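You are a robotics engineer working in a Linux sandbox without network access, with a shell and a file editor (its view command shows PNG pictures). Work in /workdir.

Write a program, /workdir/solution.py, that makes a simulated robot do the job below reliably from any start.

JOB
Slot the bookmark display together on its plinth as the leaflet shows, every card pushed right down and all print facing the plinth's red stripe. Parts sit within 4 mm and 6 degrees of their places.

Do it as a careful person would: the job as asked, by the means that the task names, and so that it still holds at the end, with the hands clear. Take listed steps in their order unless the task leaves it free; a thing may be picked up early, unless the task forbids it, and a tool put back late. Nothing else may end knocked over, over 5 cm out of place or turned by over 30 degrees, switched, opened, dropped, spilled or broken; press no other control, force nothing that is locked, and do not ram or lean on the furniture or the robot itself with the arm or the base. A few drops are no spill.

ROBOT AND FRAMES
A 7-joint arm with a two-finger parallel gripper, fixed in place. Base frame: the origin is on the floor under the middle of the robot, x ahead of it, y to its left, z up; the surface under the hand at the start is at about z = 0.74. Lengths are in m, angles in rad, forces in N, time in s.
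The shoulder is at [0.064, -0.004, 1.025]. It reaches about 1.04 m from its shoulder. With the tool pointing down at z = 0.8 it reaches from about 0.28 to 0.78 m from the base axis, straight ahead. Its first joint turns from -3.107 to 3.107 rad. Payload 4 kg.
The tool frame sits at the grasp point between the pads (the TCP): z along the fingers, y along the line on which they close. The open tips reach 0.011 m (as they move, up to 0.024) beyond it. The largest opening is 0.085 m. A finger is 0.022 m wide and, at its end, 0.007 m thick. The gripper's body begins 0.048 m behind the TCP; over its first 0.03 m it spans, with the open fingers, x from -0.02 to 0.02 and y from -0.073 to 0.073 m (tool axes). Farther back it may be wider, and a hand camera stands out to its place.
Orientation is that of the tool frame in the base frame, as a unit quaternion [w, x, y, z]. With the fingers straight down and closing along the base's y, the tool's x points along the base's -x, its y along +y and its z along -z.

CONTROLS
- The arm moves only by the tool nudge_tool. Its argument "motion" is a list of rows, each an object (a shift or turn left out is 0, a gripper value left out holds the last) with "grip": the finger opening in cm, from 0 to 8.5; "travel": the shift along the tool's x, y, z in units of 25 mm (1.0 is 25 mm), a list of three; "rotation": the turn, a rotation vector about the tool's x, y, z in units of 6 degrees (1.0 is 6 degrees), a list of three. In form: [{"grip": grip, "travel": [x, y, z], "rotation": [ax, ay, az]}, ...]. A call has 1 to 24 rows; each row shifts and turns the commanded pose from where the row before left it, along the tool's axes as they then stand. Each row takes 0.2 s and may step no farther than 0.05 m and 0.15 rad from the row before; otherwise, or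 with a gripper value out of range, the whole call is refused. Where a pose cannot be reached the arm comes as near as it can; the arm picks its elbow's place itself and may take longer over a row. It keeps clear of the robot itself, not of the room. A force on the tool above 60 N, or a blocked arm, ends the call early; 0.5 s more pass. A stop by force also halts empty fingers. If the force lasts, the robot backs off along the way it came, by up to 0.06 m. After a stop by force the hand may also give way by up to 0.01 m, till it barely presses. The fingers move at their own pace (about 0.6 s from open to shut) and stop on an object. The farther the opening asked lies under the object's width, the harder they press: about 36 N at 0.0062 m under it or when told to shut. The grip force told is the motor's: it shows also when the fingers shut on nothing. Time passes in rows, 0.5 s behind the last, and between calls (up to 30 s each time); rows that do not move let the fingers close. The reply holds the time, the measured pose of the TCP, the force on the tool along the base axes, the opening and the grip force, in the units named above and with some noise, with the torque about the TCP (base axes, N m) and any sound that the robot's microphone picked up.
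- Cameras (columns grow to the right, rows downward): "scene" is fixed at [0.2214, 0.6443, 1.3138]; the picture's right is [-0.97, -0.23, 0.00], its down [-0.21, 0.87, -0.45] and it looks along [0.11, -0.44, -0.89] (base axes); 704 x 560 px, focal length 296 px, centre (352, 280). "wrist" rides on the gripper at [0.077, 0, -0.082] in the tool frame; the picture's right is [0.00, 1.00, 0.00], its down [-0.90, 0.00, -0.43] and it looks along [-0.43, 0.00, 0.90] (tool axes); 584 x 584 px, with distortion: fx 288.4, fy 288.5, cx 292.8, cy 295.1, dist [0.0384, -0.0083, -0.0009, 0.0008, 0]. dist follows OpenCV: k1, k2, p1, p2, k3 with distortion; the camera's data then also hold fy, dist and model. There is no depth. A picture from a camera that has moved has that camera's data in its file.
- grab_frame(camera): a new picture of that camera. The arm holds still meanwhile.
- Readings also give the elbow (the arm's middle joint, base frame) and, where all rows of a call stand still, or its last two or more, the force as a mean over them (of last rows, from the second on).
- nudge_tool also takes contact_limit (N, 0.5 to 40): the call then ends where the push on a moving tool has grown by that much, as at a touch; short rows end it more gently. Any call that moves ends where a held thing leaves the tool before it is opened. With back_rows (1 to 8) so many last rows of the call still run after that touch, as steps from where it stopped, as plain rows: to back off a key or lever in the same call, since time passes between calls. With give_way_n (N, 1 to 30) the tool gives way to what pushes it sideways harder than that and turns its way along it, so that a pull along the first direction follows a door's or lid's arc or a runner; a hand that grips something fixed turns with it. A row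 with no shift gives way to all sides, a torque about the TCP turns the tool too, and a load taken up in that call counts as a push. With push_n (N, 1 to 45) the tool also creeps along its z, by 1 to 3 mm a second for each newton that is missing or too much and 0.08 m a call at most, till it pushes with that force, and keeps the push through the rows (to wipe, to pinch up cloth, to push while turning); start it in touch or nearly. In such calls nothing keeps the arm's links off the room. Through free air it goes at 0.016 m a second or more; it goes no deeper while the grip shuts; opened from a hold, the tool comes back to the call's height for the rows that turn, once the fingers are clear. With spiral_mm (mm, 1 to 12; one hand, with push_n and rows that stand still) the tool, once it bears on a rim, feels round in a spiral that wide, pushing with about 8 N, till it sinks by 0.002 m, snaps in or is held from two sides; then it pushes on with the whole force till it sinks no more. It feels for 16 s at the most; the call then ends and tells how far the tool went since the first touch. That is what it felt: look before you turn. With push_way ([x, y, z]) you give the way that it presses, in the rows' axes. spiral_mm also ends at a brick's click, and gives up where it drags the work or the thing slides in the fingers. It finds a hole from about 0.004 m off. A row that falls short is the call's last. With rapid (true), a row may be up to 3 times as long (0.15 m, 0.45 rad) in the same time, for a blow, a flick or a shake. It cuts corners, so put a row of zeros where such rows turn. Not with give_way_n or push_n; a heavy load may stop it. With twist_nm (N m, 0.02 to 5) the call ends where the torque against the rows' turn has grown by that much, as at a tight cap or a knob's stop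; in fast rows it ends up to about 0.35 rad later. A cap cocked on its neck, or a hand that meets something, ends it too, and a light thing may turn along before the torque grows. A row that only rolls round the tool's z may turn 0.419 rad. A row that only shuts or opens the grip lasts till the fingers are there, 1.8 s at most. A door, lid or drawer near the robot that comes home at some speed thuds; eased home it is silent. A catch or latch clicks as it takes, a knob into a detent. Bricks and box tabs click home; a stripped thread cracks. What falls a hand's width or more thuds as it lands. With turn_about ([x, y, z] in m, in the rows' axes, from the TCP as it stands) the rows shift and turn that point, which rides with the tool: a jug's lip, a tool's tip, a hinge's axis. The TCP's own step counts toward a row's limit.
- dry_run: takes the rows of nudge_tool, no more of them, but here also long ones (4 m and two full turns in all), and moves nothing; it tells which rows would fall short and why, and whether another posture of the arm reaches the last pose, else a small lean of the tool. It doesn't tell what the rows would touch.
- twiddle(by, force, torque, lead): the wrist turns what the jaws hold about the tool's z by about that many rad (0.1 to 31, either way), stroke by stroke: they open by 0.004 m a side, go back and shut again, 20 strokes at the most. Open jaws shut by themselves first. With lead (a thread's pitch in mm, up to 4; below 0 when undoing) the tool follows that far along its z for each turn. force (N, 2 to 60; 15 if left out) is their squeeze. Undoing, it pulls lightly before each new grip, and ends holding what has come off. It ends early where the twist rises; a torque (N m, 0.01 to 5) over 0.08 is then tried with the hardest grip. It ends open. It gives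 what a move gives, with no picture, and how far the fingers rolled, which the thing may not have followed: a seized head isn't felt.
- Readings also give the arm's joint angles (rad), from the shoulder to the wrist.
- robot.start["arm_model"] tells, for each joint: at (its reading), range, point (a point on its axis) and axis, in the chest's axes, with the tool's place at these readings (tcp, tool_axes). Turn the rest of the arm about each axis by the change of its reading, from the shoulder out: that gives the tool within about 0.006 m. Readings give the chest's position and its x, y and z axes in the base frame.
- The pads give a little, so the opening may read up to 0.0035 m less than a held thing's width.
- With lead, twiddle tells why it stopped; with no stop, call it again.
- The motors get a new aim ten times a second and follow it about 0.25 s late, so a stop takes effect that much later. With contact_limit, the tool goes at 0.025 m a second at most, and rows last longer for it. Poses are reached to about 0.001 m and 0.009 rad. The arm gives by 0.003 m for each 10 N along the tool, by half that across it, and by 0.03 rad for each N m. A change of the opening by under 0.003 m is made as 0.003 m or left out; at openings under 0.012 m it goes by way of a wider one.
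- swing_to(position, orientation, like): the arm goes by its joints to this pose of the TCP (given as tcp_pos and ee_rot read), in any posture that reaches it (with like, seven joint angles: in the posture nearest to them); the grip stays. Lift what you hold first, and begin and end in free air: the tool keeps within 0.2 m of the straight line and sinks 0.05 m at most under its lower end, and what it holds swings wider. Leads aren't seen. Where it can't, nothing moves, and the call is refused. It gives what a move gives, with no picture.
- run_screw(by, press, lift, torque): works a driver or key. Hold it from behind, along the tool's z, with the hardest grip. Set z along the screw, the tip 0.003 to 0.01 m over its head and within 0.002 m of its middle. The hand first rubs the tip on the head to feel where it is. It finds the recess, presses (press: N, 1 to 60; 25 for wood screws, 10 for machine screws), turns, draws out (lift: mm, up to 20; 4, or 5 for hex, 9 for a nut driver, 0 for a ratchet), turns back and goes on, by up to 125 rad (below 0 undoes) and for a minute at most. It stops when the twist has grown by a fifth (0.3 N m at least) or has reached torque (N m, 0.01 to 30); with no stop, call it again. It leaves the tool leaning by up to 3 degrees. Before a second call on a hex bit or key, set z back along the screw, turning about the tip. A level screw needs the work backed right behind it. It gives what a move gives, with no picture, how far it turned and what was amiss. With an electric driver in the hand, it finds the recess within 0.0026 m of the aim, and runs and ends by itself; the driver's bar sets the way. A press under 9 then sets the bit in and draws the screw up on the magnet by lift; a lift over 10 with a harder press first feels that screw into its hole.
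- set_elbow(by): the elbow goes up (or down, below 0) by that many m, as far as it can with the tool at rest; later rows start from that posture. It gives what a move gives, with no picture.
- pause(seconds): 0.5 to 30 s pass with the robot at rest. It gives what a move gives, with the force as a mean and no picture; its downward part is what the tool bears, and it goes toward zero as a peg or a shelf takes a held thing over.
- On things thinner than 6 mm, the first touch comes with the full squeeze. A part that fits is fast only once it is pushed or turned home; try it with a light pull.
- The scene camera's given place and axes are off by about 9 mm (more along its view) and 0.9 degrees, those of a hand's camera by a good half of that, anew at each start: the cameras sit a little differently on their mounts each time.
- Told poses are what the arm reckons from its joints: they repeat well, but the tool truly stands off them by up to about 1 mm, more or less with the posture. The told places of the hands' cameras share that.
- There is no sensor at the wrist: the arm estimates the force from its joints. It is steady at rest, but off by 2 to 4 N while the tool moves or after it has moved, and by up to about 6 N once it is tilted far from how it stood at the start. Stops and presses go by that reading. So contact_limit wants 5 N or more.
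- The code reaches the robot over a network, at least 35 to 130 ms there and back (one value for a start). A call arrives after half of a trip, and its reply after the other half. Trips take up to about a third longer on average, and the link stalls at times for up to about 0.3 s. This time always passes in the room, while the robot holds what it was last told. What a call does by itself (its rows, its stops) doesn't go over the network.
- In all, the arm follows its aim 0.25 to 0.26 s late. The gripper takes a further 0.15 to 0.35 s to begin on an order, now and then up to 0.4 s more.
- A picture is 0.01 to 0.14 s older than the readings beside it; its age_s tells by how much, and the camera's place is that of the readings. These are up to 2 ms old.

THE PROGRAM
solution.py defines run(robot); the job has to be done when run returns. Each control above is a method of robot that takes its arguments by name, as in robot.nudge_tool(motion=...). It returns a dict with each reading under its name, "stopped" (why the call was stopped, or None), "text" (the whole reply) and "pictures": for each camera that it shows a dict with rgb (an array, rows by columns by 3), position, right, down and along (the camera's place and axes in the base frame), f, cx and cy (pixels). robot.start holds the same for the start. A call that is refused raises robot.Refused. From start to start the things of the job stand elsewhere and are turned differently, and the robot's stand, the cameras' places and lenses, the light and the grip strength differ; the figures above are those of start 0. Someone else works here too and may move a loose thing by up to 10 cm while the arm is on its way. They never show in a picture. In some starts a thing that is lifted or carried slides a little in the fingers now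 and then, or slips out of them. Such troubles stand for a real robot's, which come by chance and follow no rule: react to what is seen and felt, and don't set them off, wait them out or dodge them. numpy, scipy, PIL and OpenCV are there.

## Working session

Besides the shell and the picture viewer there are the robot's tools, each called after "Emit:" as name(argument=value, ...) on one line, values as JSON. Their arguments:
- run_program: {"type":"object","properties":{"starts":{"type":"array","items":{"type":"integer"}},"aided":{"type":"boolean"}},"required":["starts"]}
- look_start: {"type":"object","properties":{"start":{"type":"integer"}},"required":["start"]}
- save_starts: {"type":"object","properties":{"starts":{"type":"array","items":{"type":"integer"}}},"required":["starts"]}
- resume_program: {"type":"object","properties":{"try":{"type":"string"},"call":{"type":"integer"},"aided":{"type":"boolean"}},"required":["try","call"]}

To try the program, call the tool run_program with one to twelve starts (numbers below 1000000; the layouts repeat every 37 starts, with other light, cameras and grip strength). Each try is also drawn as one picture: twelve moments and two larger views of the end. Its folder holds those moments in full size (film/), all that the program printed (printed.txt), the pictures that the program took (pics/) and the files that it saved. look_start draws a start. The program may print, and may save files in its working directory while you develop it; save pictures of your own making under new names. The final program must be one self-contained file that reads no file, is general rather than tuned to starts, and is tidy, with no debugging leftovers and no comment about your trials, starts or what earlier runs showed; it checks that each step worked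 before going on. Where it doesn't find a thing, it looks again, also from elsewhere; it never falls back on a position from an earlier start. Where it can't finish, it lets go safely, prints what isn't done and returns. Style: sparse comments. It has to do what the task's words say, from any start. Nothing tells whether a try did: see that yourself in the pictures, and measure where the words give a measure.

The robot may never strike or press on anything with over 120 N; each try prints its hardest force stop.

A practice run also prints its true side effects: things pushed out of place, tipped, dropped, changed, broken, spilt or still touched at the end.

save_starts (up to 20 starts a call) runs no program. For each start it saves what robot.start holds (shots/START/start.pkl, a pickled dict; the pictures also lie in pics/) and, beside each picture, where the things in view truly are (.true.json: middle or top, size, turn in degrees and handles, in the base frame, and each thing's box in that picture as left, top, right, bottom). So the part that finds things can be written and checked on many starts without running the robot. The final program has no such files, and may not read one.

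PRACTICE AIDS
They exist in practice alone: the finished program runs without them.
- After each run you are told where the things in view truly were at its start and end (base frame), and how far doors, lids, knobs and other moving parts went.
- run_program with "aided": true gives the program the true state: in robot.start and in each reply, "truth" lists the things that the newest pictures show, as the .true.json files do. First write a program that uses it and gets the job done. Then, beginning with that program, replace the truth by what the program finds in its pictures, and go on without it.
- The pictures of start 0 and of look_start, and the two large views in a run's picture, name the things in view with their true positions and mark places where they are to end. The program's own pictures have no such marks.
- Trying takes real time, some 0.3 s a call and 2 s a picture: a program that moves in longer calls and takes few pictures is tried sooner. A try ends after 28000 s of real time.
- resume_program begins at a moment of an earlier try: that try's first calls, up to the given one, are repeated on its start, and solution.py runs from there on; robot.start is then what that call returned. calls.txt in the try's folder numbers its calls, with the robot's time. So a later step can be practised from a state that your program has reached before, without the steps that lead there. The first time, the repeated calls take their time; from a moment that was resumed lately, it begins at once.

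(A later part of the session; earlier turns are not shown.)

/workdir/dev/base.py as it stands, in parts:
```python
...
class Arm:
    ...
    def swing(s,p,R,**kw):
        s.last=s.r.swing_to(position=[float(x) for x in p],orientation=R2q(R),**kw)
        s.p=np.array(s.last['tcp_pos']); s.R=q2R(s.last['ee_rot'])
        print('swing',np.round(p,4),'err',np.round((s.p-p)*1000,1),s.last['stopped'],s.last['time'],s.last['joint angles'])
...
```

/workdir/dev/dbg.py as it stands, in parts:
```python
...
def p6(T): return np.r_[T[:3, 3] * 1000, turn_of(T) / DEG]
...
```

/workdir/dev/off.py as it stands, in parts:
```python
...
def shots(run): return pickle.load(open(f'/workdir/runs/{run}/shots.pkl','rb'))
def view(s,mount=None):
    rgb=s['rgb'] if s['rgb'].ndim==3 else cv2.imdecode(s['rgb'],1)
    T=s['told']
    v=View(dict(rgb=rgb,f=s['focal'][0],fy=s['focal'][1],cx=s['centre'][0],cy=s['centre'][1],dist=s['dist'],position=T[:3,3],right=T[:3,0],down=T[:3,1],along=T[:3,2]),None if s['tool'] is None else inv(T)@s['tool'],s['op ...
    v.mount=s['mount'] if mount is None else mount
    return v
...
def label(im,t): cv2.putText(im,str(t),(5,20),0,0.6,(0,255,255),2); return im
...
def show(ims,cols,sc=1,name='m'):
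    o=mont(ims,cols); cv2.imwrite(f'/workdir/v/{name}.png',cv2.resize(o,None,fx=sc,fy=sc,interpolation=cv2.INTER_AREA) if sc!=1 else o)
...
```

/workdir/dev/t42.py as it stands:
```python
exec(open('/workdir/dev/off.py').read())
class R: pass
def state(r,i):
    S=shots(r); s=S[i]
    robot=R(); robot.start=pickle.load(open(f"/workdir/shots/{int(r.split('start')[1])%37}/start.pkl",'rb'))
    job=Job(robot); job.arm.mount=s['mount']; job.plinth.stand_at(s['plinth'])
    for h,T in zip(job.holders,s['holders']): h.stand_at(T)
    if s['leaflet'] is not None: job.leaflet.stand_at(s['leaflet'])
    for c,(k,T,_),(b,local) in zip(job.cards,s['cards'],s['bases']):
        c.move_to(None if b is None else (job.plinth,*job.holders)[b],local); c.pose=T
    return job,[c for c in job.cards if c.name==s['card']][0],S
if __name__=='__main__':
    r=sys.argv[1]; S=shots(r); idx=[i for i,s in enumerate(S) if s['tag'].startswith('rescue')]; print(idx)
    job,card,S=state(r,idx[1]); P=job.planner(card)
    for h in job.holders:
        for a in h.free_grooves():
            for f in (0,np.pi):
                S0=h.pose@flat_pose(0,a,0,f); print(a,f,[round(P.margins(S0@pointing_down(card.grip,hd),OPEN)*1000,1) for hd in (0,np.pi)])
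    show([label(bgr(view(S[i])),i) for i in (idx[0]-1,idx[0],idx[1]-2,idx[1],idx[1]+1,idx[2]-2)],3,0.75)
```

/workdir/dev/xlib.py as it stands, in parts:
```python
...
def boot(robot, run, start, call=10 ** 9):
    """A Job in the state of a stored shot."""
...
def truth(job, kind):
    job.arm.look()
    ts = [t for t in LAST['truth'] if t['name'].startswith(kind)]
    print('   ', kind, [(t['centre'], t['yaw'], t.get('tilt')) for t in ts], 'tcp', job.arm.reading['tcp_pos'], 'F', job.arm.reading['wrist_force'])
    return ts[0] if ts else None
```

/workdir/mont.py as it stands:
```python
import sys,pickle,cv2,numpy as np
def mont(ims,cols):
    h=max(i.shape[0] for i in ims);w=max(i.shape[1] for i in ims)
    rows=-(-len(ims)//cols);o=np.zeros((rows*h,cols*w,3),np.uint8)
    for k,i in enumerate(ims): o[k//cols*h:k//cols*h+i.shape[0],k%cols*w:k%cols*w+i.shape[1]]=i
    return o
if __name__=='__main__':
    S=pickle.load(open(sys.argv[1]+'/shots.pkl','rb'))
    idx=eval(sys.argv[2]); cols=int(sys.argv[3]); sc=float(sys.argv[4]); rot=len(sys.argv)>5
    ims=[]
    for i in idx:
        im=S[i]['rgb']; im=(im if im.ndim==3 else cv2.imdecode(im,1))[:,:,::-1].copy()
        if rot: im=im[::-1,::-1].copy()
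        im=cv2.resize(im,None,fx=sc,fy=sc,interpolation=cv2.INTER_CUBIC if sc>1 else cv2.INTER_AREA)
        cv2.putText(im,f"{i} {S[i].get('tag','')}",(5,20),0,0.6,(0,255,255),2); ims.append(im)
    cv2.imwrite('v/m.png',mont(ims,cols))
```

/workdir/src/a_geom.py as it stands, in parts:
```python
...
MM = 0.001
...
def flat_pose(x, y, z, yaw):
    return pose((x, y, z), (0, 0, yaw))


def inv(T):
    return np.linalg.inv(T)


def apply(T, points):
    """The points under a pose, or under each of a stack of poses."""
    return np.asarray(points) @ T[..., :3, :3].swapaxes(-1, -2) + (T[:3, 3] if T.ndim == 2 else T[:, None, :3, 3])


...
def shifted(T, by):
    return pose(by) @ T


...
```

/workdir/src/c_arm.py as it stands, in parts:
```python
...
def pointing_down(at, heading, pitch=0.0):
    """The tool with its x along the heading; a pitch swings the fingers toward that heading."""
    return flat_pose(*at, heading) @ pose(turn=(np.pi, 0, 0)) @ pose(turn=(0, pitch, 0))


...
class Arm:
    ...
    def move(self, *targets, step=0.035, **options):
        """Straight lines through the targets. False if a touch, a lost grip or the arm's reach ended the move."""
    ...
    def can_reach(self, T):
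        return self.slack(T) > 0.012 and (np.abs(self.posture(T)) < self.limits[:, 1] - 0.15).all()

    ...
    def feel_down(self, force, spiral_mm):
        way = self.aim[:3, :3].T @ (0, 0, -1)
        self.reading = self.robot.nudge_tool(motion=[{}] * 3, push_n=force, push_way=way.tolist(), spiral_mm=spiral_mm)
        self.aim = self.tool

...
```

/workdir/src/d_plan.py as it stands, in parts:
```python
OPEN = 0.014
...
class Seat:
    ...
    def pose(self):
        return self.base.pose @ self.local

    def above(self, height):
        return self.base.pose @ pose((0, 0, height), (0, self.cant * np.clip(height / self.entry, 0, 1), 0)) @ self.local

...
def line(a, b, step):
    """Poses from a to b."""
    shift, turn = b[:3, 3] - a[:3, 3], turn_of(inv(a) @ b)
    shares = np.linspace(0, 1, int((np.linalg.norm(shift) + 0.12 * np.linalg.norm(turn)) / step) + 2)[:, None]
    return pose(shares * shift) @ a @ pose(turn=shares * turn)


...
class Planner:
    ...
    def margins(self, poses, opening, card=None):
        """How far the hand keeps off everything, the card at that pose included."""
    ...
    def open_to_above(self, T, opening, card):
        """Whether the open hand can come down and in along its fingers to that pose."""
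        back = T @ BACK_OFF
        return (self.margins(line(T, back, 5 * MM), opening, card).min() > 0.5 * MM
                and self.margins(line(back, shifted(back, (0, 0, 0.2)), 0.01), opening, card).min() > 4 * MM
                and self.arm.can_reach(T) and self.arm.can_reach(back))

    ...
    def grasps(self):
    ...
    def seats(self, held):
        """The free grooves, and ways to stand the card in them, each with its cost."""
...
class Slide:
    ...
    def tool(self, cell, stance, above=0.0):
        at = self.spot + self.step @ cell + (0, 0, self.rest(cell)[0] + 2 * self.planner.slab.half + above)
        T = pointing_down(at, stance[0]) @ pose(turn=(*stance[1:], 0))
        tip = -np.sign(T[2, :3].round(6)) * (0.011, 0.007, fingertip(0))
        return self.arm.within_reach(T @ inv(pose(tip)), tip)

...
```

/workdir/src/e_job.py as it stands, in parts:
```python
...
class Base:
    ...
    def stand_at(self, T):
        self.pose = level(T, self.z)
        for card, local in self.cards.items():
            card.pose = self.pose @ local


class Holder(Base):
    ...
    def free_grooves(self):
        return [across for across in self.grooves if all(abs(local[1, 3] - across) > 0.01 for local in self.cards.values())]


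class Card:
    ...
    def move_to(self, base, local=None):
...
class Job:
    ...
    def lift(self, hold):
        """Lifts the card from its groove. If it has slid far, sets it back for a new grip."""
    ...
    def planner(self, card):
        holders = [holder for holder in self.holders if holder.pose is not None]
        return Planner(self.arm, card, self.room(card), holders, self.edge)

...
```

```bash
cd /workdir; cat dev/t51.py | head -60; echo ....; cat dev/t50.py | head -60; echo ...; cat dev/off.py | head -70
```

```text
exec(open('/workdir/dev/t42.py').read().split("if __name__")[0])
import os
def lost(r):
    """The job with the card as the last seek found it."""
    S=shots(r); job,card,S=state(r,len(S)-1)
    W=[view(s) for s in S if s['tag'].startswith('crossview')][:2]
    job.edge=table_edge(W,job.arm.azimuth(job.plinth.pose[:3,3]))
    vs=[view(s) for s in S if 'look_round' in s['tag']][-3:]+[view(s) for s in S if 'wide_views' in s['tag']][-4:]
    f=f'/tmp/lost_{r}.pkl'
    if not os.path.exists(f):
        job.take_stock(vs); room=job.room(card)
        fit=max((Fit(vs,card.parts,T,(4*MM,)*3+(0.03,)*3,(0.01,)*3+(0.1,)*3,room) for T in hunt(vs,card.kind,room,card.middle,0.08,[card.pose])),key=lambda f:(f.share-.45)*f.count)
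        pickle.dump((fit.pose,[b.pose for b in (job.plinth,*job.holders,job.leaflet)]),open(f,'wb'))
    card.pose,B=pickle.load(open(f,'rb'))
    for b,T in zip((job.plinth,*job.holders,job.leaflet),B): b.stand_at(T)
    return job,card
def draw(job,card,way,title):
    im=np.full((420,640,3),255,np.uint8); E=inv(job.edge)
    def px(p): q=apply(E,p); return np.int32(np.c_[320+q[:,0]*620,360-q[:,1]*620])
    cv2.line(im,(0,360),(640,360),(0,0,0))
    for k,T in job.room(card):
        if k in SLABS:
            p=np.vstack([SLABS[k].hull+(0,s*SLABS[k].half,0) for s in(-1,1)]); cv2.polylines(im,[cv2.convexHull(px(apply(T,p)))],True,(90,90,90))
    cv2.polylines(im,[px(apply(card.pose,card.corners))],True,(0,0,255))
    if way:
        tips=np.array([apply(T,(0,0,fingertip(0))) for T in way]); cv2.polylines(im,[px(tips)],False,(255,0,0),2)
        cv2.polylines(im,[px(apply(card.pose,card.corners)+tips[-1]-tips[0])],True,(0,160,0))
    cv2.putText(im,title,(5,410),0,0.6,(0,0,0),2); return im
if __name__=='__main__':
    ims=[]
    for r in sys.argv[1:]:
        job,card=lost(r); t0=time.time(); way=Slide(job.planner(card)).way(); t1=time.time()-t0
        ims.append(draw(job,card,way,r)); print(r,card.name,way and len(way),f'{t1:.0f}s',way and max(np.degrees(np.arccos(-T[2,2])) for T in way))
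        if way:
            n=card.pose[:3,1]*np.sign(card.pose[2,1]); w=apply(card.pose,SLABS[card.kind].weight)
            card.pose=pose(np.r_[apply(way[-1],(0,0,fingertip(0)))[:2],0.742],np.cross(n,(0,0,1)))@shifted(card.pose,-w)
            t0=time.time(); g=job.planner(card).best_grasp()
            print('   grasp',g and (round(g.cost,1),np.degrees(np.arcsin(g.approach[1,2])).round(),job.arm.posture(card.pose@g.approach)),f'{time.time()-t0:.0f}s')
    show(ims,2)
....
exec(open('/workdir/dev/t42.py').read().split("if __name__")[0])
ims=[]
for r in sorted(glob.glob('runs/049_*'))+sorted(glob.glob('runs/033_*')):
    r=r.split('/')[-1]; S=shots(r); W=[s for s in S if 'wide_views' in s['tag']][:4]
    vs=[view(s) for s in W]; P=S[-1]['plinth']; az=np.arctan2(P[1,3]+0.004,P[0,3]-0.064)
    t0=time.time(); E=table_edge(vs,az); t1=time.time()-t0
    E1,E2=table_edge(vs[1:3],az),table_edge(vs[::3],az)
    print(r,f'az {az/DEG:.1f} yaw {yaw_of(E)/DEG+90:.1f} d {np.linalg.norm(E[:2,3]):.3f}',p6(inv(E)@E1)[[1,5]],p6(inv(E)@E2)[[1,5]],'plinth',(inv(E)@P)[:2,3],[ (inv(E)@h)[:2,3] for h in S[-1]['holders']],(inv(E)@S[-1]['leaflet'])[:2,3],f'{t1:.1f}s')
    if len(ims)<6:
        ims.append(label(dots(bgr(vs[1]),vs[1].project(apply(E,[(x,0,0) for x in np.arange(-.6,.6,.02)])),r=2),r))
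show(ims,3,0.75)
...
import sys,glob,pickle,time,cv2,numpy as np
sys.path.insert(0,'/workdir')
from mont import mont
for f in sorted(glob.glob('/workdir/src/*.py')): exec(compile(open(f).read(),f,'exec'))
np.set_printoptions(precision=2, suppress=True, linewidth=200)
def p6(T): return np.r_[T[:3, 3] * 1000, turn_of(T) / DEG]
def shots(run): return pickle.load(open(f'/workdir/runs/{run}/shots.pkl','rb'))
def view(s,mount=None):
    rgb=s['rgb'] if s['rgb'].ndim==3 else cv2.imdecode(s['rgb'],1)
    T=s['told']
    v=View(dict(rgb=rgb,f=s['focal'][0],fy=s['focal'][1],cx=s['centre'][0],cy=s['centre'][1],dist=s['dist'],position=T[:3,3],right=T[:3,0],down=T[:3,1],along=T[:3,2]),None if s['tool'] is None else inv(T)@s['tool'],s['opening'])
    v.mount=s['mount'] if mount is None else mount
    return v
def things(s):
    T={}
    for t in s['truth'] or []: T.setdefault(t['name'].split()[0],[]).append(t)
    return T
def tagged(S,tag): return [s for s in S if s['tag'].startswith(tag)]
def bgr(v): return np.ascontiguousarray(v.rgb[:,:,::-1].astype(np.uint8))
def label(im,t): cv2.putText(im,str(t),(5,20),0,0.6,(0,255,255),2); return im
def dots(im,uv,col=(255,0,255),sc=1,r=1):
    for p in uv: cv2.circle(im,(int(((p[0]+.5)*sc-.5)*16),int(((p[1]+.5)*sc-.5)*16)),r*12,col,-1,cv2.LINE_AA,4)
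    return im
def show(ims,cols,sc=1,name='m'):
    o=mont(ims,cols); cv2.imwrite(f'/workdir/v/{name}.png',cv2.resize(o,None,fx=sc,fy=sc,interpolation=cv2.INTER_AREA) if sc!=1 else o)
RUNS=[r.split('/')[-1] for r in sorted(glob.glob('/workdir/runs/018_*'),key=lambda r:int(r.split('start')[1]))]
def true_card(t):
    k=t['name'].split()[0]
    o=SLABS[k].outline; mid=(o.min(0)+o.max(0))/2
    yaw=t['yaw']*DEG
    return k,flat_pose(*t['centre'],yaw)
def start_cards(S):
    T={}
    for s in tagged(S,'overview'):
        for k,v in things(s).items():
            if len(v)>=len(T.get(k,[])): T[k]=v
    out=[]
    for k in OUTLINES:
        for t in T.get(k,[]):
            o=SLABS[k].outline; mid=(o.min(0)+o.max(0))/2
            out.append((k,flat_pose(*t['centre'][:2],0.746-o[:,1].min(),(t['yaw']+(90 if k in('side','divider') else 0))*DEG)@pose((-mid[0],0,0))))
    return out,T
TIER_RACK=[(k,flat_pose(0,n*MM,0,0)) for k,n in (('yellow',-72),('orange',-24),('red',24),('header',72))]
SIDE_RACK=[('side',flat_pose(0,-55*MM,11*MM,0)),('side',flat_pose(0,55*MM,11*MM,0)),('divider',flat_pose(0,0,0,0))]
def rails(parts): return [('rails',pose((0,T[1,3],0))) for k,T in parts]
```

```bash
cd /workdir; sed -n 1,40p dev/t42.py; cat > dev/t70.py <<'EOF'
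exec(open('/workdir/dev/t42.py').read().split("if __name__")[0])
def at_plan(r,i):
    job,card,S=state(r,i); s=S[i]
    job.edge=s['edge']
    for b,T in zip((job.plinth,*job.holders,job.leaflet),s['state']): b.stand_at(T)
    card.move_to(None); card.pose=s['last']
    return job,card
if __name__=='__main__':
    job,card=at_plan('070_start8',54)
    P=job.planner(card)
    print([ (h.free_grooves(), [c.name for c in h.cards]) for h in job.holders])
    from collections import Counter
    why=Counter(); t0=time.time()
    for g in P.grasps():
        up=[(s,c) for s,c in P.seats(g.held) if s.local[2,2]>.99]
        if not up: why['no upright']+=1; continue
        if not P.open_to_above(card.pose@g.approach,g.opening,card.pose): why['approach']+=1; continue
        if not P.lift(g): why['lift']+=1; continue
        for s,c in up:
            T=s.pose@inv(g.held); later=s.pose@pointing_down(card.grip,0)
            r=(P.margins(line(T, shifted(T, (0, 0, 0.2)), 0.01), OPEN).min()*1000,P.margins(later, OPEN)*1000,P.open_to_above(T, OPEN, s.pose),job.arm.can_reach(s.above(.06)@inv(g.held)))
            if abs(g.approach[1,2])<.01: print(f'{g.cost:.1f} {c:.1f}',g.approach[:3,3]*1000,job.holders.index(s.base),s.local[1,3],np.round(r,1))
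        why['seat']+=1
    print(why,time.time()-t0)
EOF
python3 dev/t70.py | tail -70
```

```text
exec(open('/workdir/dev/off.py').read())
class R: pass
def state(r,i):
    S=shots(r); s=S[i]
    robot=R(); robot.start=pickle.load(open(f"/workdir/shots/{int(r.split('start')[1])%37}/start.pkl",'rb'))
    job=Job(robot); job.arm.mount=s['mount']; job.plinth.stand_at(s['plinth'])
    for h,T in zip(job.holders,s['holders']): h.stand_at(T)
    if s['leaflet'] is not None: job.leaflet.stand_at(s['leaflet'])
    for c,(k,T,_),(b,local) in zip(job.cards,s['cards'],s['bases']):
        c.move_to(None if b is None else (job.plinth,*job.holders)[b],local); c.pose=T
    return job,[c for c in job.cards if c.name==s['card']][0],S
if __name__=='__main__':
    r=sys.argv[1]; S=shots(r); idx=[i for i,s in enumerate(S) if s['tag'].startswith('rescue')]; print(idx)
    job,card,S=state(r,idx[1]); P=job.planner(card)
    for h in job.holders:
        for a in h.free_grooves():
            for f in (0,np.pi):
                S0=h.pose@flat_pose(0,a,0,f); print(a,f,[round(P.margins(S0@pointing_down(card.grip,hd),OPEN)*1000,1) for hd in (0,np.pi)])
    show([label(bgr(view(S[i])),i) for i in (idx[0]-1,idx[0],idx[1]-2,idx[1],idx[1]+1,idx[2]-2)],3,0.75)
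0.8 2.5 [-72.59   0.    60.75] 0 0.055 [-54.8  -7.8   0.    0. ]
0.8 2.5 [-72.59   0.    60.75] 1 -0.07200000000000001 [-3.3 -2.2  0.   1. ]
0.8 2.5 [-72.59   0.    60.75] 1 -0.07200000000000001 [12.7 -2.2  0.   0. ]
0.1 2.5 [-72.59   0.    50.25] 0 -0.055 [ 2.2 -7.8  0.   0. ]
0.1 2.5 [-72.59   0.    50.25] 0 0.055 [ 2.2 -7.8  0.   0. ]
0.1 2.5 [-72.59   0.    50.25] 0 -0.055 [-57.9  -7.8   0.    0. ]
0.1 2.5 [-72.59   0.    50.25] 0 0.055 [-54.8  -7.8   0.    0. ]
0.1 2.5 [-72.59   0.    50.25] 1 -0.07200000000000001 [-3.3 -2.2  0.   0. ]
0.1 2.5 [-72.59   0.    50.25] 1 -0.07200000000000001 [ 2.2 -2.2  0.   0. ]
0.0 2.5 [-72.59   0.    39.75] 0 -0.055 [-8.3 -7.8  0.   0. ]
0.0 2.5 [-72.59   0.    39.75] 0 0.055 [-8.3 -7.8  0.   0. ]
0.0 2.5 [-72.59   0.    39.75] 0 -0.055 [-57.7  -7.8   0.    0. ]
0.0 2.5 [-72.59   0.    39.75] 0 0.055 [-54.8  -7.8   0.    0. ]
0.0 2.5 [-72.59   0.    39.75] 1 -0.07200000000000001 [-10.   -2.2   0.    0. ]
0.0 2.5 [-72.59   0.    39.75] 1 -0.07200000000000001 [-8.3 -2.2  0.   0. ]
0.3 2.5 [-72.59   0.    29.25] 0 -0.055 [-18.8  -7.8   0.    0. ]
0.3 2.5 [-72.59   0.    29.25] 0 0.055 [-18.8  -7.8   0.    0. ]
0.3 2.5 [-72.59   0.    29.25] 0 -0.055 [-58.   -7.8   0.    0. ]
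0.3 2.5 [-72.59   0.    29.25] 0 0.055 [-54.8  -7.8   0.    0. ]
0.3 2.5 [-72.59   0.    29.25] 1 -0.07200000000000001 [-18.8  -2.2   0.    0. ]
0.3 2.5 [-72.59   0.    29.25] 1 -0.07200000000000001 [-18.8  -2.2   0.    0. ]
0.9 2.5 [-72.59   0.    18.75] 0 -0.055 [-29.3  -7.8   0.    0. ]
0.9 2.5 [-72.59   0.    18.75] 0 0.055 [-29.3  -7.8   0.    0. ]
0.9 2.5 [-72.59   0.    18.75] 0 -0.055 [-57.8  -7.8   0.    0. ]
0.9 2.5 [-72.59   0.    18.75] 0 0.055 [-54.8  -7.8   0.    0. ]
0.9 2.5 [-72.59   0.    18.75] 1 -0.07200000000000001 [-29.3  -2.2   0.    0. ]
0.9 2.5 [-72.59   0.    18.75] 1 -0.07200000000000001 [-29.3  -2.2   0.    0. ]
1.8 2.5 [-72.59   0.     8.25] 0 -0.055 [-39.8  -7.8   0.    0. ]
1.8 2.5 [-72.59   0.     8.25] 0 0.055 [-39.8  -7.8   0.    0. ]
1.8 2.5 [-72.59   0.     8.25] 0 -0.055 [-57.3  -7.8   0.    0. ]
1.8 2.5 [-72.59   0.     8.25] 0 0.055 [-54.8  -7.8   0.    0. ]
1.8 2.5 [-72.59   0.     8.25] 1 -0.07200000000000001 [-39.8  -2.2   0.    0. ]
1.8 2.5 [-72.59   0.     8.25] 1 -0.07200000000000001 [-39.8  -2.2   0.    0. ]
3.4 1.7 [-82.43   0.     9.44] 0 -0.055 [-43.   -7.8   0.    1. ]
3.4 1.7 [-82.43   0.     9.44] 0 0.055 [-43.   -7.8   0.    1. ]
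3.4 1.7 [-82.43   0.     9.44] 0 -0.055 [-67.   -7.8   0.    0. ]
3.4 1.7 [-82.43   0.     9.44] 0 0.055 [-67.   -7.8   0.    0. ]
3.4 1.7 [-82.43   0.     9.44] 1 -0.07200000000000001 [-67.   -2.2   0.    1. ]
3.4 1.7 [-82.43   0.     9.44] 1 -0.07200000000000001 [-67.   -2.2   0.    0. ]
3.4 1.7 [-82.43   0.     9.44] 0 -0.055 [-5.9 -7.8  0.   0. ]
3.4 1.7 [-82.43   0.     9.44] 0 0.055 [-5.9 -7.8  0.   1. ]
3.4 1.7 [-82.43   0.     9.44] 0 -0.055 [-56.   -7.8   0.    0. ]
3.4 1.7 [-82.43   0.     9.44] 0 0.055 [-55.8  -7.8   0.    0. ]
3.4 1.7 [-82.43   0.     9.44] 1 -0.07200000000000001 [-6.  -2.2  0.   1. ]
3.4 1.7 [-82.43   0.     9.44] 1 -0.07200000000000001 [-5.9 -2.2  0.   0. ]
1.9 1.7 [-72.77   0.    17.35] 0 -0.055 [-35.1  -7.8   0.    1. ]
1.9 1.7 [-72.77   0.    17.35] 0 0.055 [-46.4  -7.8   0.    1. ]
1.9 1.7 [-72.77   0.    17.35] 0 -0.055 [-59.1  -7.8   0.    0. ]
1.9 1.7 [-72.77   0.    17.35] 0 0.055 [-59.1  -7.8   0.    0. ]
1.9 1.7 [-72.77   0.    17.35] 1 -0.07200000000000001 [-59.1  -2.2   0.    1. ]
1.9 1.7 [-72.77   0.    17.35] 1 -0.07200000000000001 [-59.1  -2.2   0.    0. ]
3.6 1.7 [-72.77   0.     6.85] 0 -0.055 [-45.6  -7.8   0.    1. ]
3.6 1.7 [-72.77   0.     6.85] 0 0.055 [-46.4  -7.8   0.    1. ]
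3.6 1.7 [-72.77   0.     6.85] 0 -0.055 [-69.6  -7.8   0.    0. ]
3.6 1.7 [-72.77   0.     6.85] 0 0.055 [-69.6  -7.8   0.    0. ]
3.6 1.7 [-72.77   0.     6.85] 1 -0.07200000000000001 [-69.6  -2.2   0.    1. ]
3.6 1.7 [-72.77   0.     6.85] 1 -0.07200000000000001 [-69.6  -2.2   0.    0. ]
1.9 1.7 [-72.77   0.    17.35] 0 -0.055 [-5.4 -7.8  0.   0. ]
1.9 1.7 [-72.77   0.    17.35] 0 0.055 [-5.4 -7.8  0.   1. ]
1.9 1.7 [-72.77   0.    17.35] 0 -0.055 [-57.5  -7.8   0.    0. ]
1.9 1.7 [-72.77   0.    17.35] 0 0.055 [-57.4  -7.8   0.    0. ]
1.9 1.7 [-72.77   0.    17.35] 1 -0.07200000000000001 [-5.4 -2.2  0.   1. ]
1.9 1.7 [-72.77   0.    17.35] 1 -0.07200000000000001 [-5.4 -2.2  0.   0. ]
3.6 1.7 [-72.77   0.     6.85] 0 -0.055 [-6.2 -7.8  0.   0. ]
3.6 1.7 [-72.77   0.     6.85] 0 0.055 [-6.2 -7.8  0.   1. ]
3.6 1.7 [-72.77   0.     6.85] 0 -0.055 [-58.   -7.8   0.    0. ]
3.6 1.7 [-72.77   0.     6.85] 0 0.055 [-57.9  -7.8   0.    0. ]
3.6 1.7 [-72.77   0.     6.85] 1 -0.07200000000000001 [-8.4 -2.2  0.   1. ]
3.6 1.7 [-72.77   0.     6.85] 1 -0.07200000000000001 [-6.2 -2.2  0.   0. ]
Counter({'no upright': 2495, 'approach': 1064, 'lift': 484, 'seat': 54}) 45.71247744560242
```

```bash
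cd /workdir; python3 dev/t70.py > /tmp/t70.txt; grep " 1 -0.072" /tmp/t70.txt | head -70; python3 - <<'EOF'
exec(open('/workdir/dev/t70.py').read().rsplit("if __name__",1)[0])
job,card=at_plan('070_start8',54)
print(job.holders[0].pose,job.holders[1].pose,card.pose,job.plinth.pose, inv(job.holders[0].pose)@card.pose)
EOF
```

```text
3.2 2.5 [-94.59   0.    60.75] 1 -0.07200000000000001 [-44.3  -2.2   0.    1. ]
3.2 2.5 [-94.59   0.    60.75] 1 -0.07200000000000001 [-44.3  -2.2   0.    0. ]
2.8 2.5 [-94.59   0.    50.25] 1 -0.07200000000000001 [-54.8  -2.2   0.    1. ]
2.8 2.5 [-94.59   0.    50.25] 1 -0.07200000000000001 [-54.8  -2.2   0.    0. ]
2.7 2.5 [-94.59   0.    39.75] 1 -0.07200000000000001 [-65.3  -2.2   0.    1. ]
2.7 2.5 [-94.59   0.    39.75] 1 -0.07200000000000001 [-65.3  -2.2   0.    0. ]
2.7 2.5 [-94.59   0.    29.25] 1 -0.07200000000000001 [-75.8  -2.2   0.    1. ]
2.7 2.5 [-94.59   0.    29.25] 1 -0.07200000000000001 [-75.8  -2.2   0.    0. ]
2.8 2.5 [-94.59   0.    18.75] 1 -0.07200000000000001 [-86.3  -2.2   0.    1. ]
2.8 2.5 [-94.59   0.    18.75] 1 -0.07200000000000001 [-86.3  -2.2   0.    0. ]
3.3 2.5 [-94.59   0.     8.25] 1 -0.07200000000000001 [-96.8  -2.2   0.    1. ]
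3.3 2.5 [-94.59   0.     8.25] 1 -0.07200000000000001 [-96.8  -2.2   0.    0. ]
3.2 2.5 [-94.59   0.    60.75] 1 -0.07200000000000001 [-0.  -2.2  0.   0. ]
3.2 2.5 [-94.59   0.    60.75] 1 -0.07200000000000001 [12.7 -2.2  0.   0. ]
2.8 2.5 [-94.59   0.    50.25] 1 -0.07200000000000001 [-0.  -2.2  0.   0. ]
2.8 2.5 [-94.59   0.    50.25] 1 -0.07200000000000001 [ 2.2 -2.2  0.   0. ]
2.7 2.5 [-94.59   0.    39.75] 1 -0.07200000000000001 [-8.3 -2.2  0.   0. ]
2.7 2.5 [-94.59   0.    39.75] 1 -0.07200000000000001 [-8.3 -2.2  0.   0. ]
2.7 2.5 [-94.59   0.    29.25] 1 -0.07200000000000001 [-18.8  -2.2   0.    0. ]
2.7 2.5 [-94.59   0.    29.25] 1 -0.07200000000000001 [-18.8  -2.2   0.    0. ]
2.8 2.5 [-94.59   0.    18.75] 1 -0.07200000000000001 [-29.3  -2.2   0.    0. ]
2.8 2.5 [-94.59   0.    18.75] 1 -0.07200000000000001 [-29.3  -2.2   0.    0. ]
3.3 2.5 [-94.59   0.     8.25] 1 -0.07200000000000001 [-39.8  -2.2   0.    0. ]
3.3 2.5 [-94.59   0.     8.25] 1 -0.07200000000000001 [-39.8  -2.2   0.    0. ]
2.4 2.5 [-89.59   0.    60.75] 1 -0.07200000000000001 [-44.3  -2.2   0.    1. ]
2.4 2.5 [-89.59   0.    60.75] 1 -0.07200000000000001 [-44.3  -2.2   0.    0. ]
1.9 2.5 [-89.59   0.    50.25] 1 -0.07200000000000001 [-54.8  -2.2   0.    1. ]
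1.9 2.5 [-89.59   0.    50.25] 1 -0.07200000000000001 [-54.8  -2.2   0.    0. ]
1.8 2.5 [-89.59   0.    39.75] 1 -0.07200000000000001 [-65.3  -2.2   0.    1. ]
1.8 2.5 [-89.59   0.    39.75] 1 -0.07200000000000001 [-65.3  -2.2   0.    0. ]
1.8 2.5 [-89.59   0.    29.25] 1 -0.07200000000000001 [-75.8  -2.2   0.    1. ]
1.8 2.5 [-89.59   0.    29.25] 1 -0.07200000000000001 [-75.8  -2.2   0.    0. ]
2.0 2.5 [-89.59   0.    18.75] 1 -0.07200000000000001 [-86.3  -2.2   0.    1. ]
2.0 2.5 [-89.59   0.    18.75] 1 -0.07200000000000001 [-86.3  -2.2   0.    0. ]
2.5 2.5 [-89.59   0.     8.25] 1 -0.07200000000000001 [-96.8  -2.2   0.    1. ]
2.5 2.5 [-89.59   0.     8.25] 1 -0.07200000000000001 [-96.8  -2.2   0.    0. ]
2.4 2.5 [-89.59   0.    60.75] 1 -0.07200000000000001 [-1.2 -2.2  0.   0. ]
2.4 2.5 [-89.59   0.    60.75] 1 -0.07200000000000001 [12.7 -2.2  0.   0. ]
1.9 2.5 [-89.59   0.    50.25] 1 -0.07200000000000001 [-1.2 -2.2  0.   0. ]
1.9 2.5 [-89.59   0.    50.25] 1 -0.07200000000000001 [ 2.2 -2.2  0.   0. ]
1.8 2.5 [-89.59   0.    39.75] 1 -0.07200000000000001 [-8.3 -2.2  0.   0. ]
1.8 2.5 [-89.59   0.    39.75] 1 -0.07200000000000001 [-8.3 -2.2  0.   0. ]
1.8 2.5 [-89.59   0.    29.25] 1 -0.07200000000000001 [-18.8  -2.2   0.    0. ]
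1.8 2.5 [-89.59   0.    29.25] 1 -0.07200000000000001 [-18.8  -2.2   0.    0. ]
2.0 2.5 [-89.59   0.    18.75] 1 -0.07200000000000001 [-29.3  -2.2   0.    0. ]
2.0 2.5 [-89.59   0.    18.75] 1 -0.07200000000000001 [-29.3  -2.2   0.    0. ]
2.5 2.5 [-89.59   0.     8.25] 1 -0.07200000000000001 [-39.8  -2.2   0.    0. ]
2.5 2.5 [-89.59   0.     8.25] 1 -0.07200000000000001 [-39.8  -2.2   0.    0. ]
1.2 2.5 [-82.59   0.    60.75] 1 -0.07200000000000001 [-44.3  -2.2   0.    1. ]
1.2 2.5 [-82.59   0.    60.75] 1 -0.07200000000000001 [-44.3  -2.2   0.    0. ]
0.6 2.5 [-82.59   0.    50.25] 1 -0.07200000000000001 [-54.8  -2.2   0.    1. ]
0.6 2.5 [-82.59   0.    50.25] 1 -0.07200000000000001 [-54.8  -2.2   0.    0. ]
0.5 2.5 [-82.59   0.    39.75] 1 -0.07200000000000001 [-65.3  -2.2   0.    1. ]
0.5 2.5 [-82.59   0.    39.75] 1 -0.07200000000000001 [-65.3  -2.2   0.    0. ]
0.8 2.5 [-82.59   0.    29.25] 1 -0.07200000000000001 [-75.8  -2.2   0.    1. ]
0.8 2.5 [-82.59   0.    29.25] 1 -0.07200000000000001 [-75.8  -2.2   0.    0. ]
1.3 2.5 [-82.59   0.    18.75] 1 -0.07200000000000001 [-86.3  -2.2   0.    1. ]
1.3 2.5 [-82.59   0.    18.75] 1 -0.07200000000000001 [-86.3  -2.2   0.    0. ]
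2.2 2.5 [-82.59   0.     8.25] 1 -0.07200000000000001 [-96.8  -2.2   0.    1. ]
2.2 2.5 [-82.59   0.     8.25] 1 -0.07200000000000001 [-96.8  -2.2   0.    0. ]
1.2 2.5 [-82.59   0.    60.75] 1 -0.07200000000000001 [-2.7 -2.2  0.   0. ]
1.2 2.5 [-82.59   0.    60.75] 1 -0.07200000000000001 [12.7 -2.2  0.   0. ]
0.6 2.5 [-82.59   0.    50.25] 1 -0.07200000000000001 [-2.7 -2.2  0.   1. ]
0.6 2.5 [-82.59   0.    50.25] 1 -0.07200000000000001 [ 2.2 -2.2  0.   0. ]
0.5 2.5 [-82.59   0.    39.75] 1 -0.07200000000000001 [-9.2 -2.2  0.   0. ]
0.5 2.5 [-82.59   0.    39.75] 1 -0.07200000000000001 [-8.3 -2.2  0.   0. ]
0.8 2.5 [-82.59   0.    29.25] 1 -0.07200000000000001 [-18.8  -2.2   0.    0. ]
0.8 2.5 [-82.59   0.    29.25] 1 -0.07200000000000001 [-18.8  -2.2   0.    0. ]
1.3 2.5 [-82.59   0.    18.75] 1 -0.07200000000000001 [-29.3  -2.2   0.    0. ]
1.3 2.5 [-82.59   0.    18.75] 1 -0.07200000000000001 [-29.3  -2.2   0.    0. ]
[[ 0.78 -0.63  0.    0.23]
 [ 0.63  0.78  0.    0.61]
 [ 0.    0.    1.    0.75]
 [ 0.    0.    0.    1.  ]] [[ 0.87  0.49  0.    0.57]
 [-0.49  0.87 -0.    0.28]
 [-0.    0.    1.    0.75]
 [ 0.    0.    0.    1.  ]] [[ 0.   -0.63  0.78  0.24]
 [-0.    0.78  0.63  0.54]
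 [-1.   -0.    0.    0.82]
 [ 0.    0.    0.    1.  ]] [[-0.69  0.72  0.    0.37]
 [-0.72 -0.69 -0.    0.45]
 [-0.    0.    1.    0.75]
 [ 0.    0.    0.    1.  ]] [[ 0.    0.01  1.   -0.04]
 [-0.    1.   -0.01 -0.06]
 [-1.   -0.    0.    0.08]
 [ 0.    0.    0.    1.  ]]
```

```bash
cd /workdir; nproc; python3 - <<'EOF'
exec(open('/workdir/dev/t70.py').read().rsplit("if __name__",1)[0])
S=shots('070_start8')
ims=[]
for i in (56,57,66,67,68,89):
    v=view(S[i]); ims.append(label(cv2.resize(bgr(v)[60:360,143:443],None,fx=1.6,fy=1.6),i))
    t=[t for t in S[i]['truth'] if t['name'].startswith('yellow')][0]
    print(i, apply(inv(S[i]['tool']),t['centre'])*1000, apply(inv(S[i]['holders'][0]),t['centre'])*1000, t.get('tilt'),t['yaw'], p6(inv(S[i]['holders'][0])@S[i]['tool']@pose(turn=(np.pi,0,0))))
show(ims,3)
EOF
```

```text
2
56 [ 5.94 -0.45 72.07] [  6.06 -55.55 114.  ] 95 -142.0 [  18.1   -55.17  185.3    -7.64    0.1  -179.76]
57 [ 5.89  0.15 72.16] [  0.42 -54.31  78.  ] 91 -126.0 [  6.66 -54.6  150.13   0.42  -0.18 180.  ]
66 [ 6.26 -0.25 72.34] [  5.98 -55.28 114.  ] 95 -141.0 [ 18.3  -55.03 185.56   7.56   0.02 179.76]
67 [ 5.91 -0.19 72.29] [  4.9  -54.92  99.  ] 93 -140.0 [ 14.5  -54.95 170.89   4.61  -0.27 179.92]
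68 [ 6.3   0.84 71.5 ] [  7.86 -56.03 100.  ] 94 -150.0 [  18.66  -57.16  170.96   -5.63    0.54 -178.88]
89 [ 7.3   0.26 67.21] [  5.35 -57.24 100.  ] 93 -149.0 [ 15.06 -58.04 166.9    3.23  -0.69 179.76]
```

View /workdir/v/m.png

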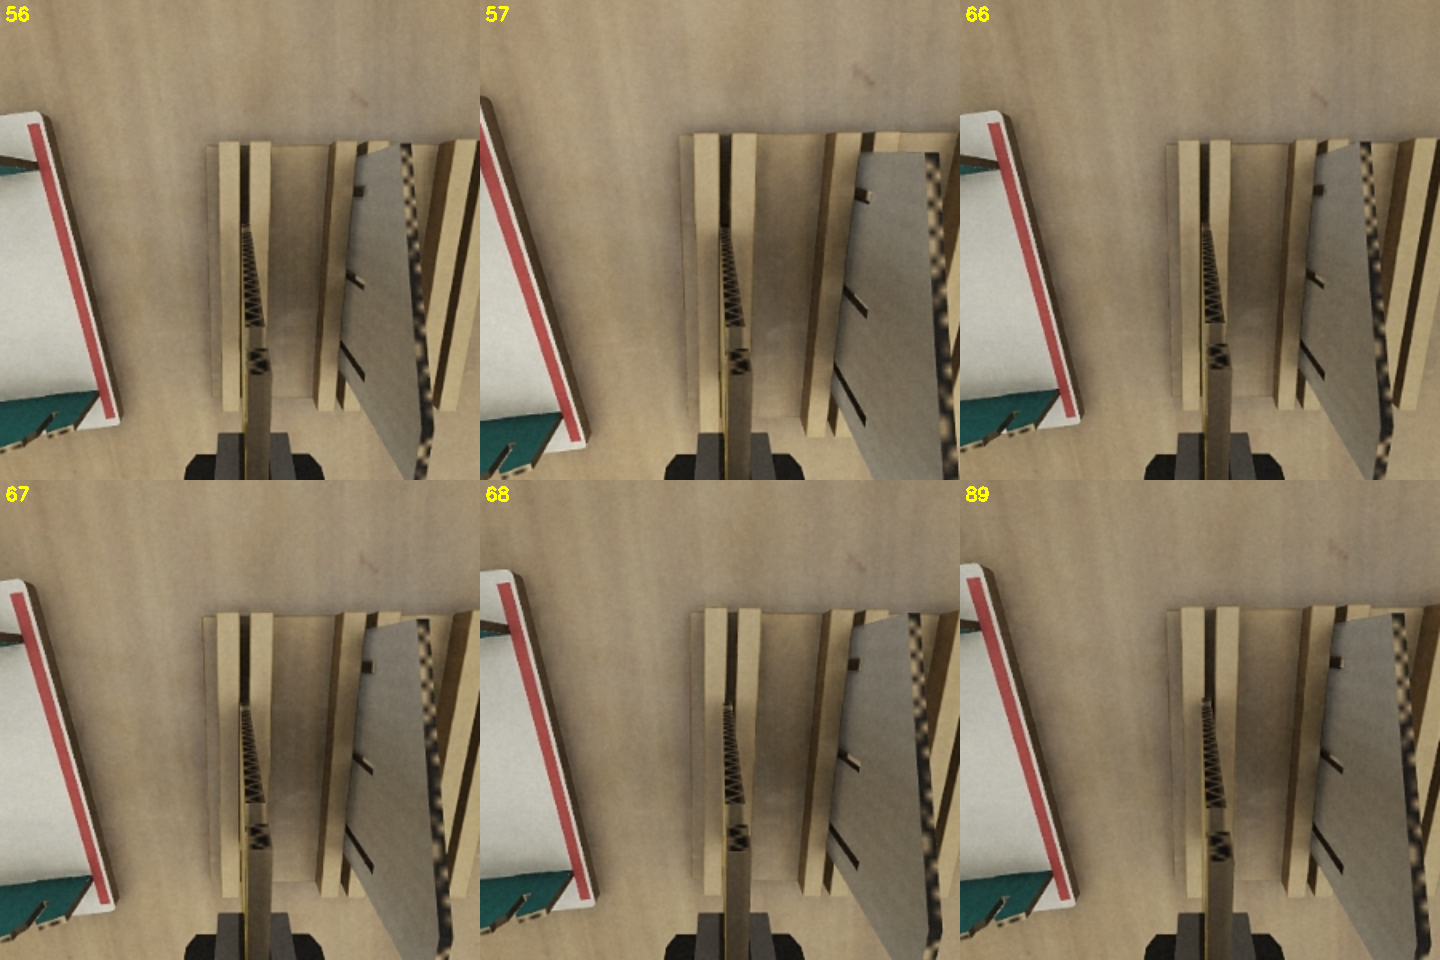

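```bash
cd /workdir; cat dev/xlib.py; cat dev/ed.py; cat mk; sed -n 280,300p runs/070_start8/calls.txt | cut -c1-150; cat dev/cases.json
```

```text
import pickle
def boot(robot, run, start, call=10 ** 9):
    """A Job in the state of a stored shot."""
    first = pickle.load(open(f'/workdir/shots/{start % 37}/start.pkl', 'rb'))
    for key in ('arm_model', 'chest position'): robot.start.setdefault(key, first[key])
    if 'tcp_pos' not in robot.start: robot.start.update(robot.pause(seconds=0.5))
    job = Job(robot)
    s = pickle.load(open(f'/workdir/runs/{run}/shots.pkl', 'rb'))
    s = [x for x in s if x['tool'] is not None and x['time'] <= robot.start['time'] + 0.5][-1]
    job.arm.mount = s['mount']
    job.plinth.stand_at(s['plinth'])
    for h, T in zip(job.holders, s['holders']): h.stand_at(T)
    if s.get('leaflet') is not None: job.leaflet.stand_at(s['leaflet'])
    for i, (c, (k, T, placed)) in enumerate(zip(job.cards, s['cards'])):
        if 'bases' in s:
            b, local = s['bases'][i]
            c.move_to(None if b is None else (job.plinth, *job.holders)[b], local)
        elif placed: c.move_to(job.plinth, c.seat.local)
        c.pose = T
    LAST['card'] = s['card']
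    def view(x):
        T = x['told']
        v = View(dict(rgb=cv2.imdecode(x['rgb'], 1), f=x['focal'][0], fy=x['focal'][1], cx=x['centre'][0], cy=x['centre'][1], dist=x['dist'], position=T[:3, 3], right=T[:3, 0], down=T[:3, 1], along=T[:3, 2]), inv(T) @ x['tool'], x['opening'])
        v.mount = s['mount']; return v
    S = pickle.load(open(f'/workdir/runs/{run}/shots.pkl', 'rb'))
    job.edge = table_edge([view(x) for x in S if x['tag'].startswith('crossview')][:2], job.arm.azimuth(job.plinth.pose[:3, 3]))
    return job
def truth(job, kind):
    job.arm.look()
    ts = [t for t in LAST['truth'] if t['name'].startswith(kind)]
    print('   ', kind, [(t['centre'], t['yaw'], t.get('tilt')) for t in ts], 'tcp', job.arm.reading['tcp_pos'], 'F', job.arm.reading['wrist_force'])
    return ts[0] if ts else None
def sub(f,a,b):
    s=open(f).read(); assert s.count(a)==1,(f,a,s.count(a)); open(f,'w').write(s.replace(a,b))
G,V,A,F,H,P,J=('/workdir/src/'+n+'.py' for n in ('a_geom','b_view','c_arm','d_find','d_hunt','d_plan','e_job'))
#!/bin/bash
cd /workdir; cat src/*.py dev/dbg.py "$@" > solution.py
280 703.8 s nudge_tool
281 705.0 s nudge_tool
282 705.7 s nudge_tool
283 706.5 s nudge_tool
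284 711.0 s nudge_tool
285 712.2 s nudge_tool
286 713.6 s swing_to
287 715.0 s nudge_tool
288 716.5 s nudge_tool
289 716.5 s grab_frame
290 717.3 s nudge_tool
291 718.3 s nudge_tool
292 719.9 s nudge_tool
293 719.9 s grab_frame
294 720.7 s nudge_tool
295 721.4 s nudge_tool
296 738.8 s nudge_tool
297 738.8 s grab_frame
298 739.6 s nudge_tool
299 740.8 s nudge_tool
300 740.8 s grab_frame
{"049_start0": 38, "049_start8": 85, "052_start2": 138, "052_start5": 208, "052_start13": 182, "052_start10": 110, "049_start21": 81, "054_start53": 41}
```

```bash
cd /workdir; cat > dev/e20.py <<'EOF'


def run(robot):
    job = boot(robot, '070_start8', 8); arm = job.arm
    card = job.cards[2]; holder = job.holders[0]
    local = flat_pose(0, -0.055, 0, 0)
    start = arm.tool
    across = holder.pose[:3, 1]
    print('start z', start[2, 3])
    for mode, offs in (('peck', (-1.5, -1, -0.5, 0, 0.5, 1, 1.5)), ('sp6', (-2, 2)), ('sweep', (-2, 2, 1))):
        for off in offs:
            arm.swing(shifted(start, (0, 0, 0.005)))
            T = shifted(start, across * off * MM)
            arm.move(shifted(T, (0, 0, -0.008)))
            t0 = arm.reading['time']
            arm.move(shifted(T, (0, 0, -0.026)), contact_limit=8, step=0.006)
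            z0 = arm.tool[2, 3]
            if mode == 'sp6':
                arm.move(shifted(arm.aim, (0, 0, 0.002)))
                arm.feel_down(8, 6)
            if mode == 'sweep':
                A = arm.aim
                way = arm.aim[:3, :3].T @ (0, 0, -1)
                arm.move(shifted(A, across * 5 * MM), shifted(A, -across * 5 * MM), A, step=0.001, push_n=4, push_way=way.tolist())
                arm.aim = arm.tool
            t = truth(job, 'yellow')
            print(mode, off, f'dz {(z0 - start[2, 3]) * 1000:.1f} -> {(arm.tool[2, 3] - start[2, 3]) * 1000:.1f}', f"{arm.reading['time'] - t0:.0f}s", apply(inv(holder.pose), t['centre']) * 1000)
            arm.move(shifted(arm.aim, (0, 0, start[2, 3] - arm.aim[2, 3])))
EOF
sed -i 's/^    print(.   ., kind, \[/    log("   ", kind, [/' dev/xlib.py; ./mk dev/xlib.py dev/e20.py
```

```text
(no output)
```

Emit:
resume_program(try="070_start8", call=288, aided=true)

```text
start 8: the program ran to its end; ended at 815 s after 67 calls; force stops 0; side effects: cd front is still touched; picture: runs/071_start8/film.png
truly, at the start (base frame, m): display plinth middle [0.372, 0.45, 0.746], turned -134.0 degrees; yellow tier card middle [0.532, 0.213, 0.781], turned -29.0 degrees; orange tier card middle [0.555, 0.255, 0.793], turned -29.0 degrees; red tier card middle [0.578, 0.297, 0.804], turned -29.0 degrees; header card middle [0.601, 0.339, 0.818], turned -29.0 degrees; side card middle [0.265, 0.567, 0.809], turned -51.0 degrees; side card middle [0.195, 0.652, 0.809], turned -51.0 degrees; divider card middle [0.222, 0.603, 0.813], turned -51.0 degrees
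truly, at the end (base frame, m): display plinth middle [0.372, 0.45, 0.746], turned -134.0 degrees; yellow tier card middle [0.274, 0.576, 0.856], turned -134.0 degrees; side card middle [0.33, 0.406, 0.804], turned -134.0 degrees; side card middle [0.415, 0.495, 0.804], turned -134.0 degrees; divider card middle [0.226, 0.601, 0.813], turned -51.0 degrees; grooved card holder middle [0.234, 0.607, 0.753], turned 39.0 degrees; bookmark display leaflet middle [0.559, 0.684, 0.873], turned -35.0 degrees
start z 0.9315
peck -1.5 dz -9.1 -> -9.1 1s [  8.2 -55.8 101. ]
peck -1 dz -25.8 -> -25.8 1s [  8.8 -55.   84. ]
peck -0.5 dz -26.6 -> -26.6 1s [  9.6 -55.6  83. ]
peck 0 dz -9.0 -> -9.0 1s [  8.8 -55.  101. ]
peck 0.5 dz -9.2 -> -9.2 1s [  8.8 -55.  101. ]
peck 1 dz -9.0 -> -9.0 1s [  8.7 -53.6 101. ]
peck 1.5 dz -9.4 -> -9.4 1s [  8.7 -53.6 101. ]
  feel yellow tier
sp6 -2 dz -9.3 -> -11.9 19s [  7.8 -59.4  99. ]
  feel yellow tier
sp6 2 dz -11.6 -> -13.9 19s [ 14.4 -54.4  98. ]
sweep -2 dz -13.7 -> -33.7 6s [ 12.7 -58.1  79. ]
sweep 2 dz -13.7 -> -13.9 7s [ 12.9 -53.1  98. ]
sweep 1 dz -13.8 -> -14.0 7s [ 13.6 -53.8  98. ]
```

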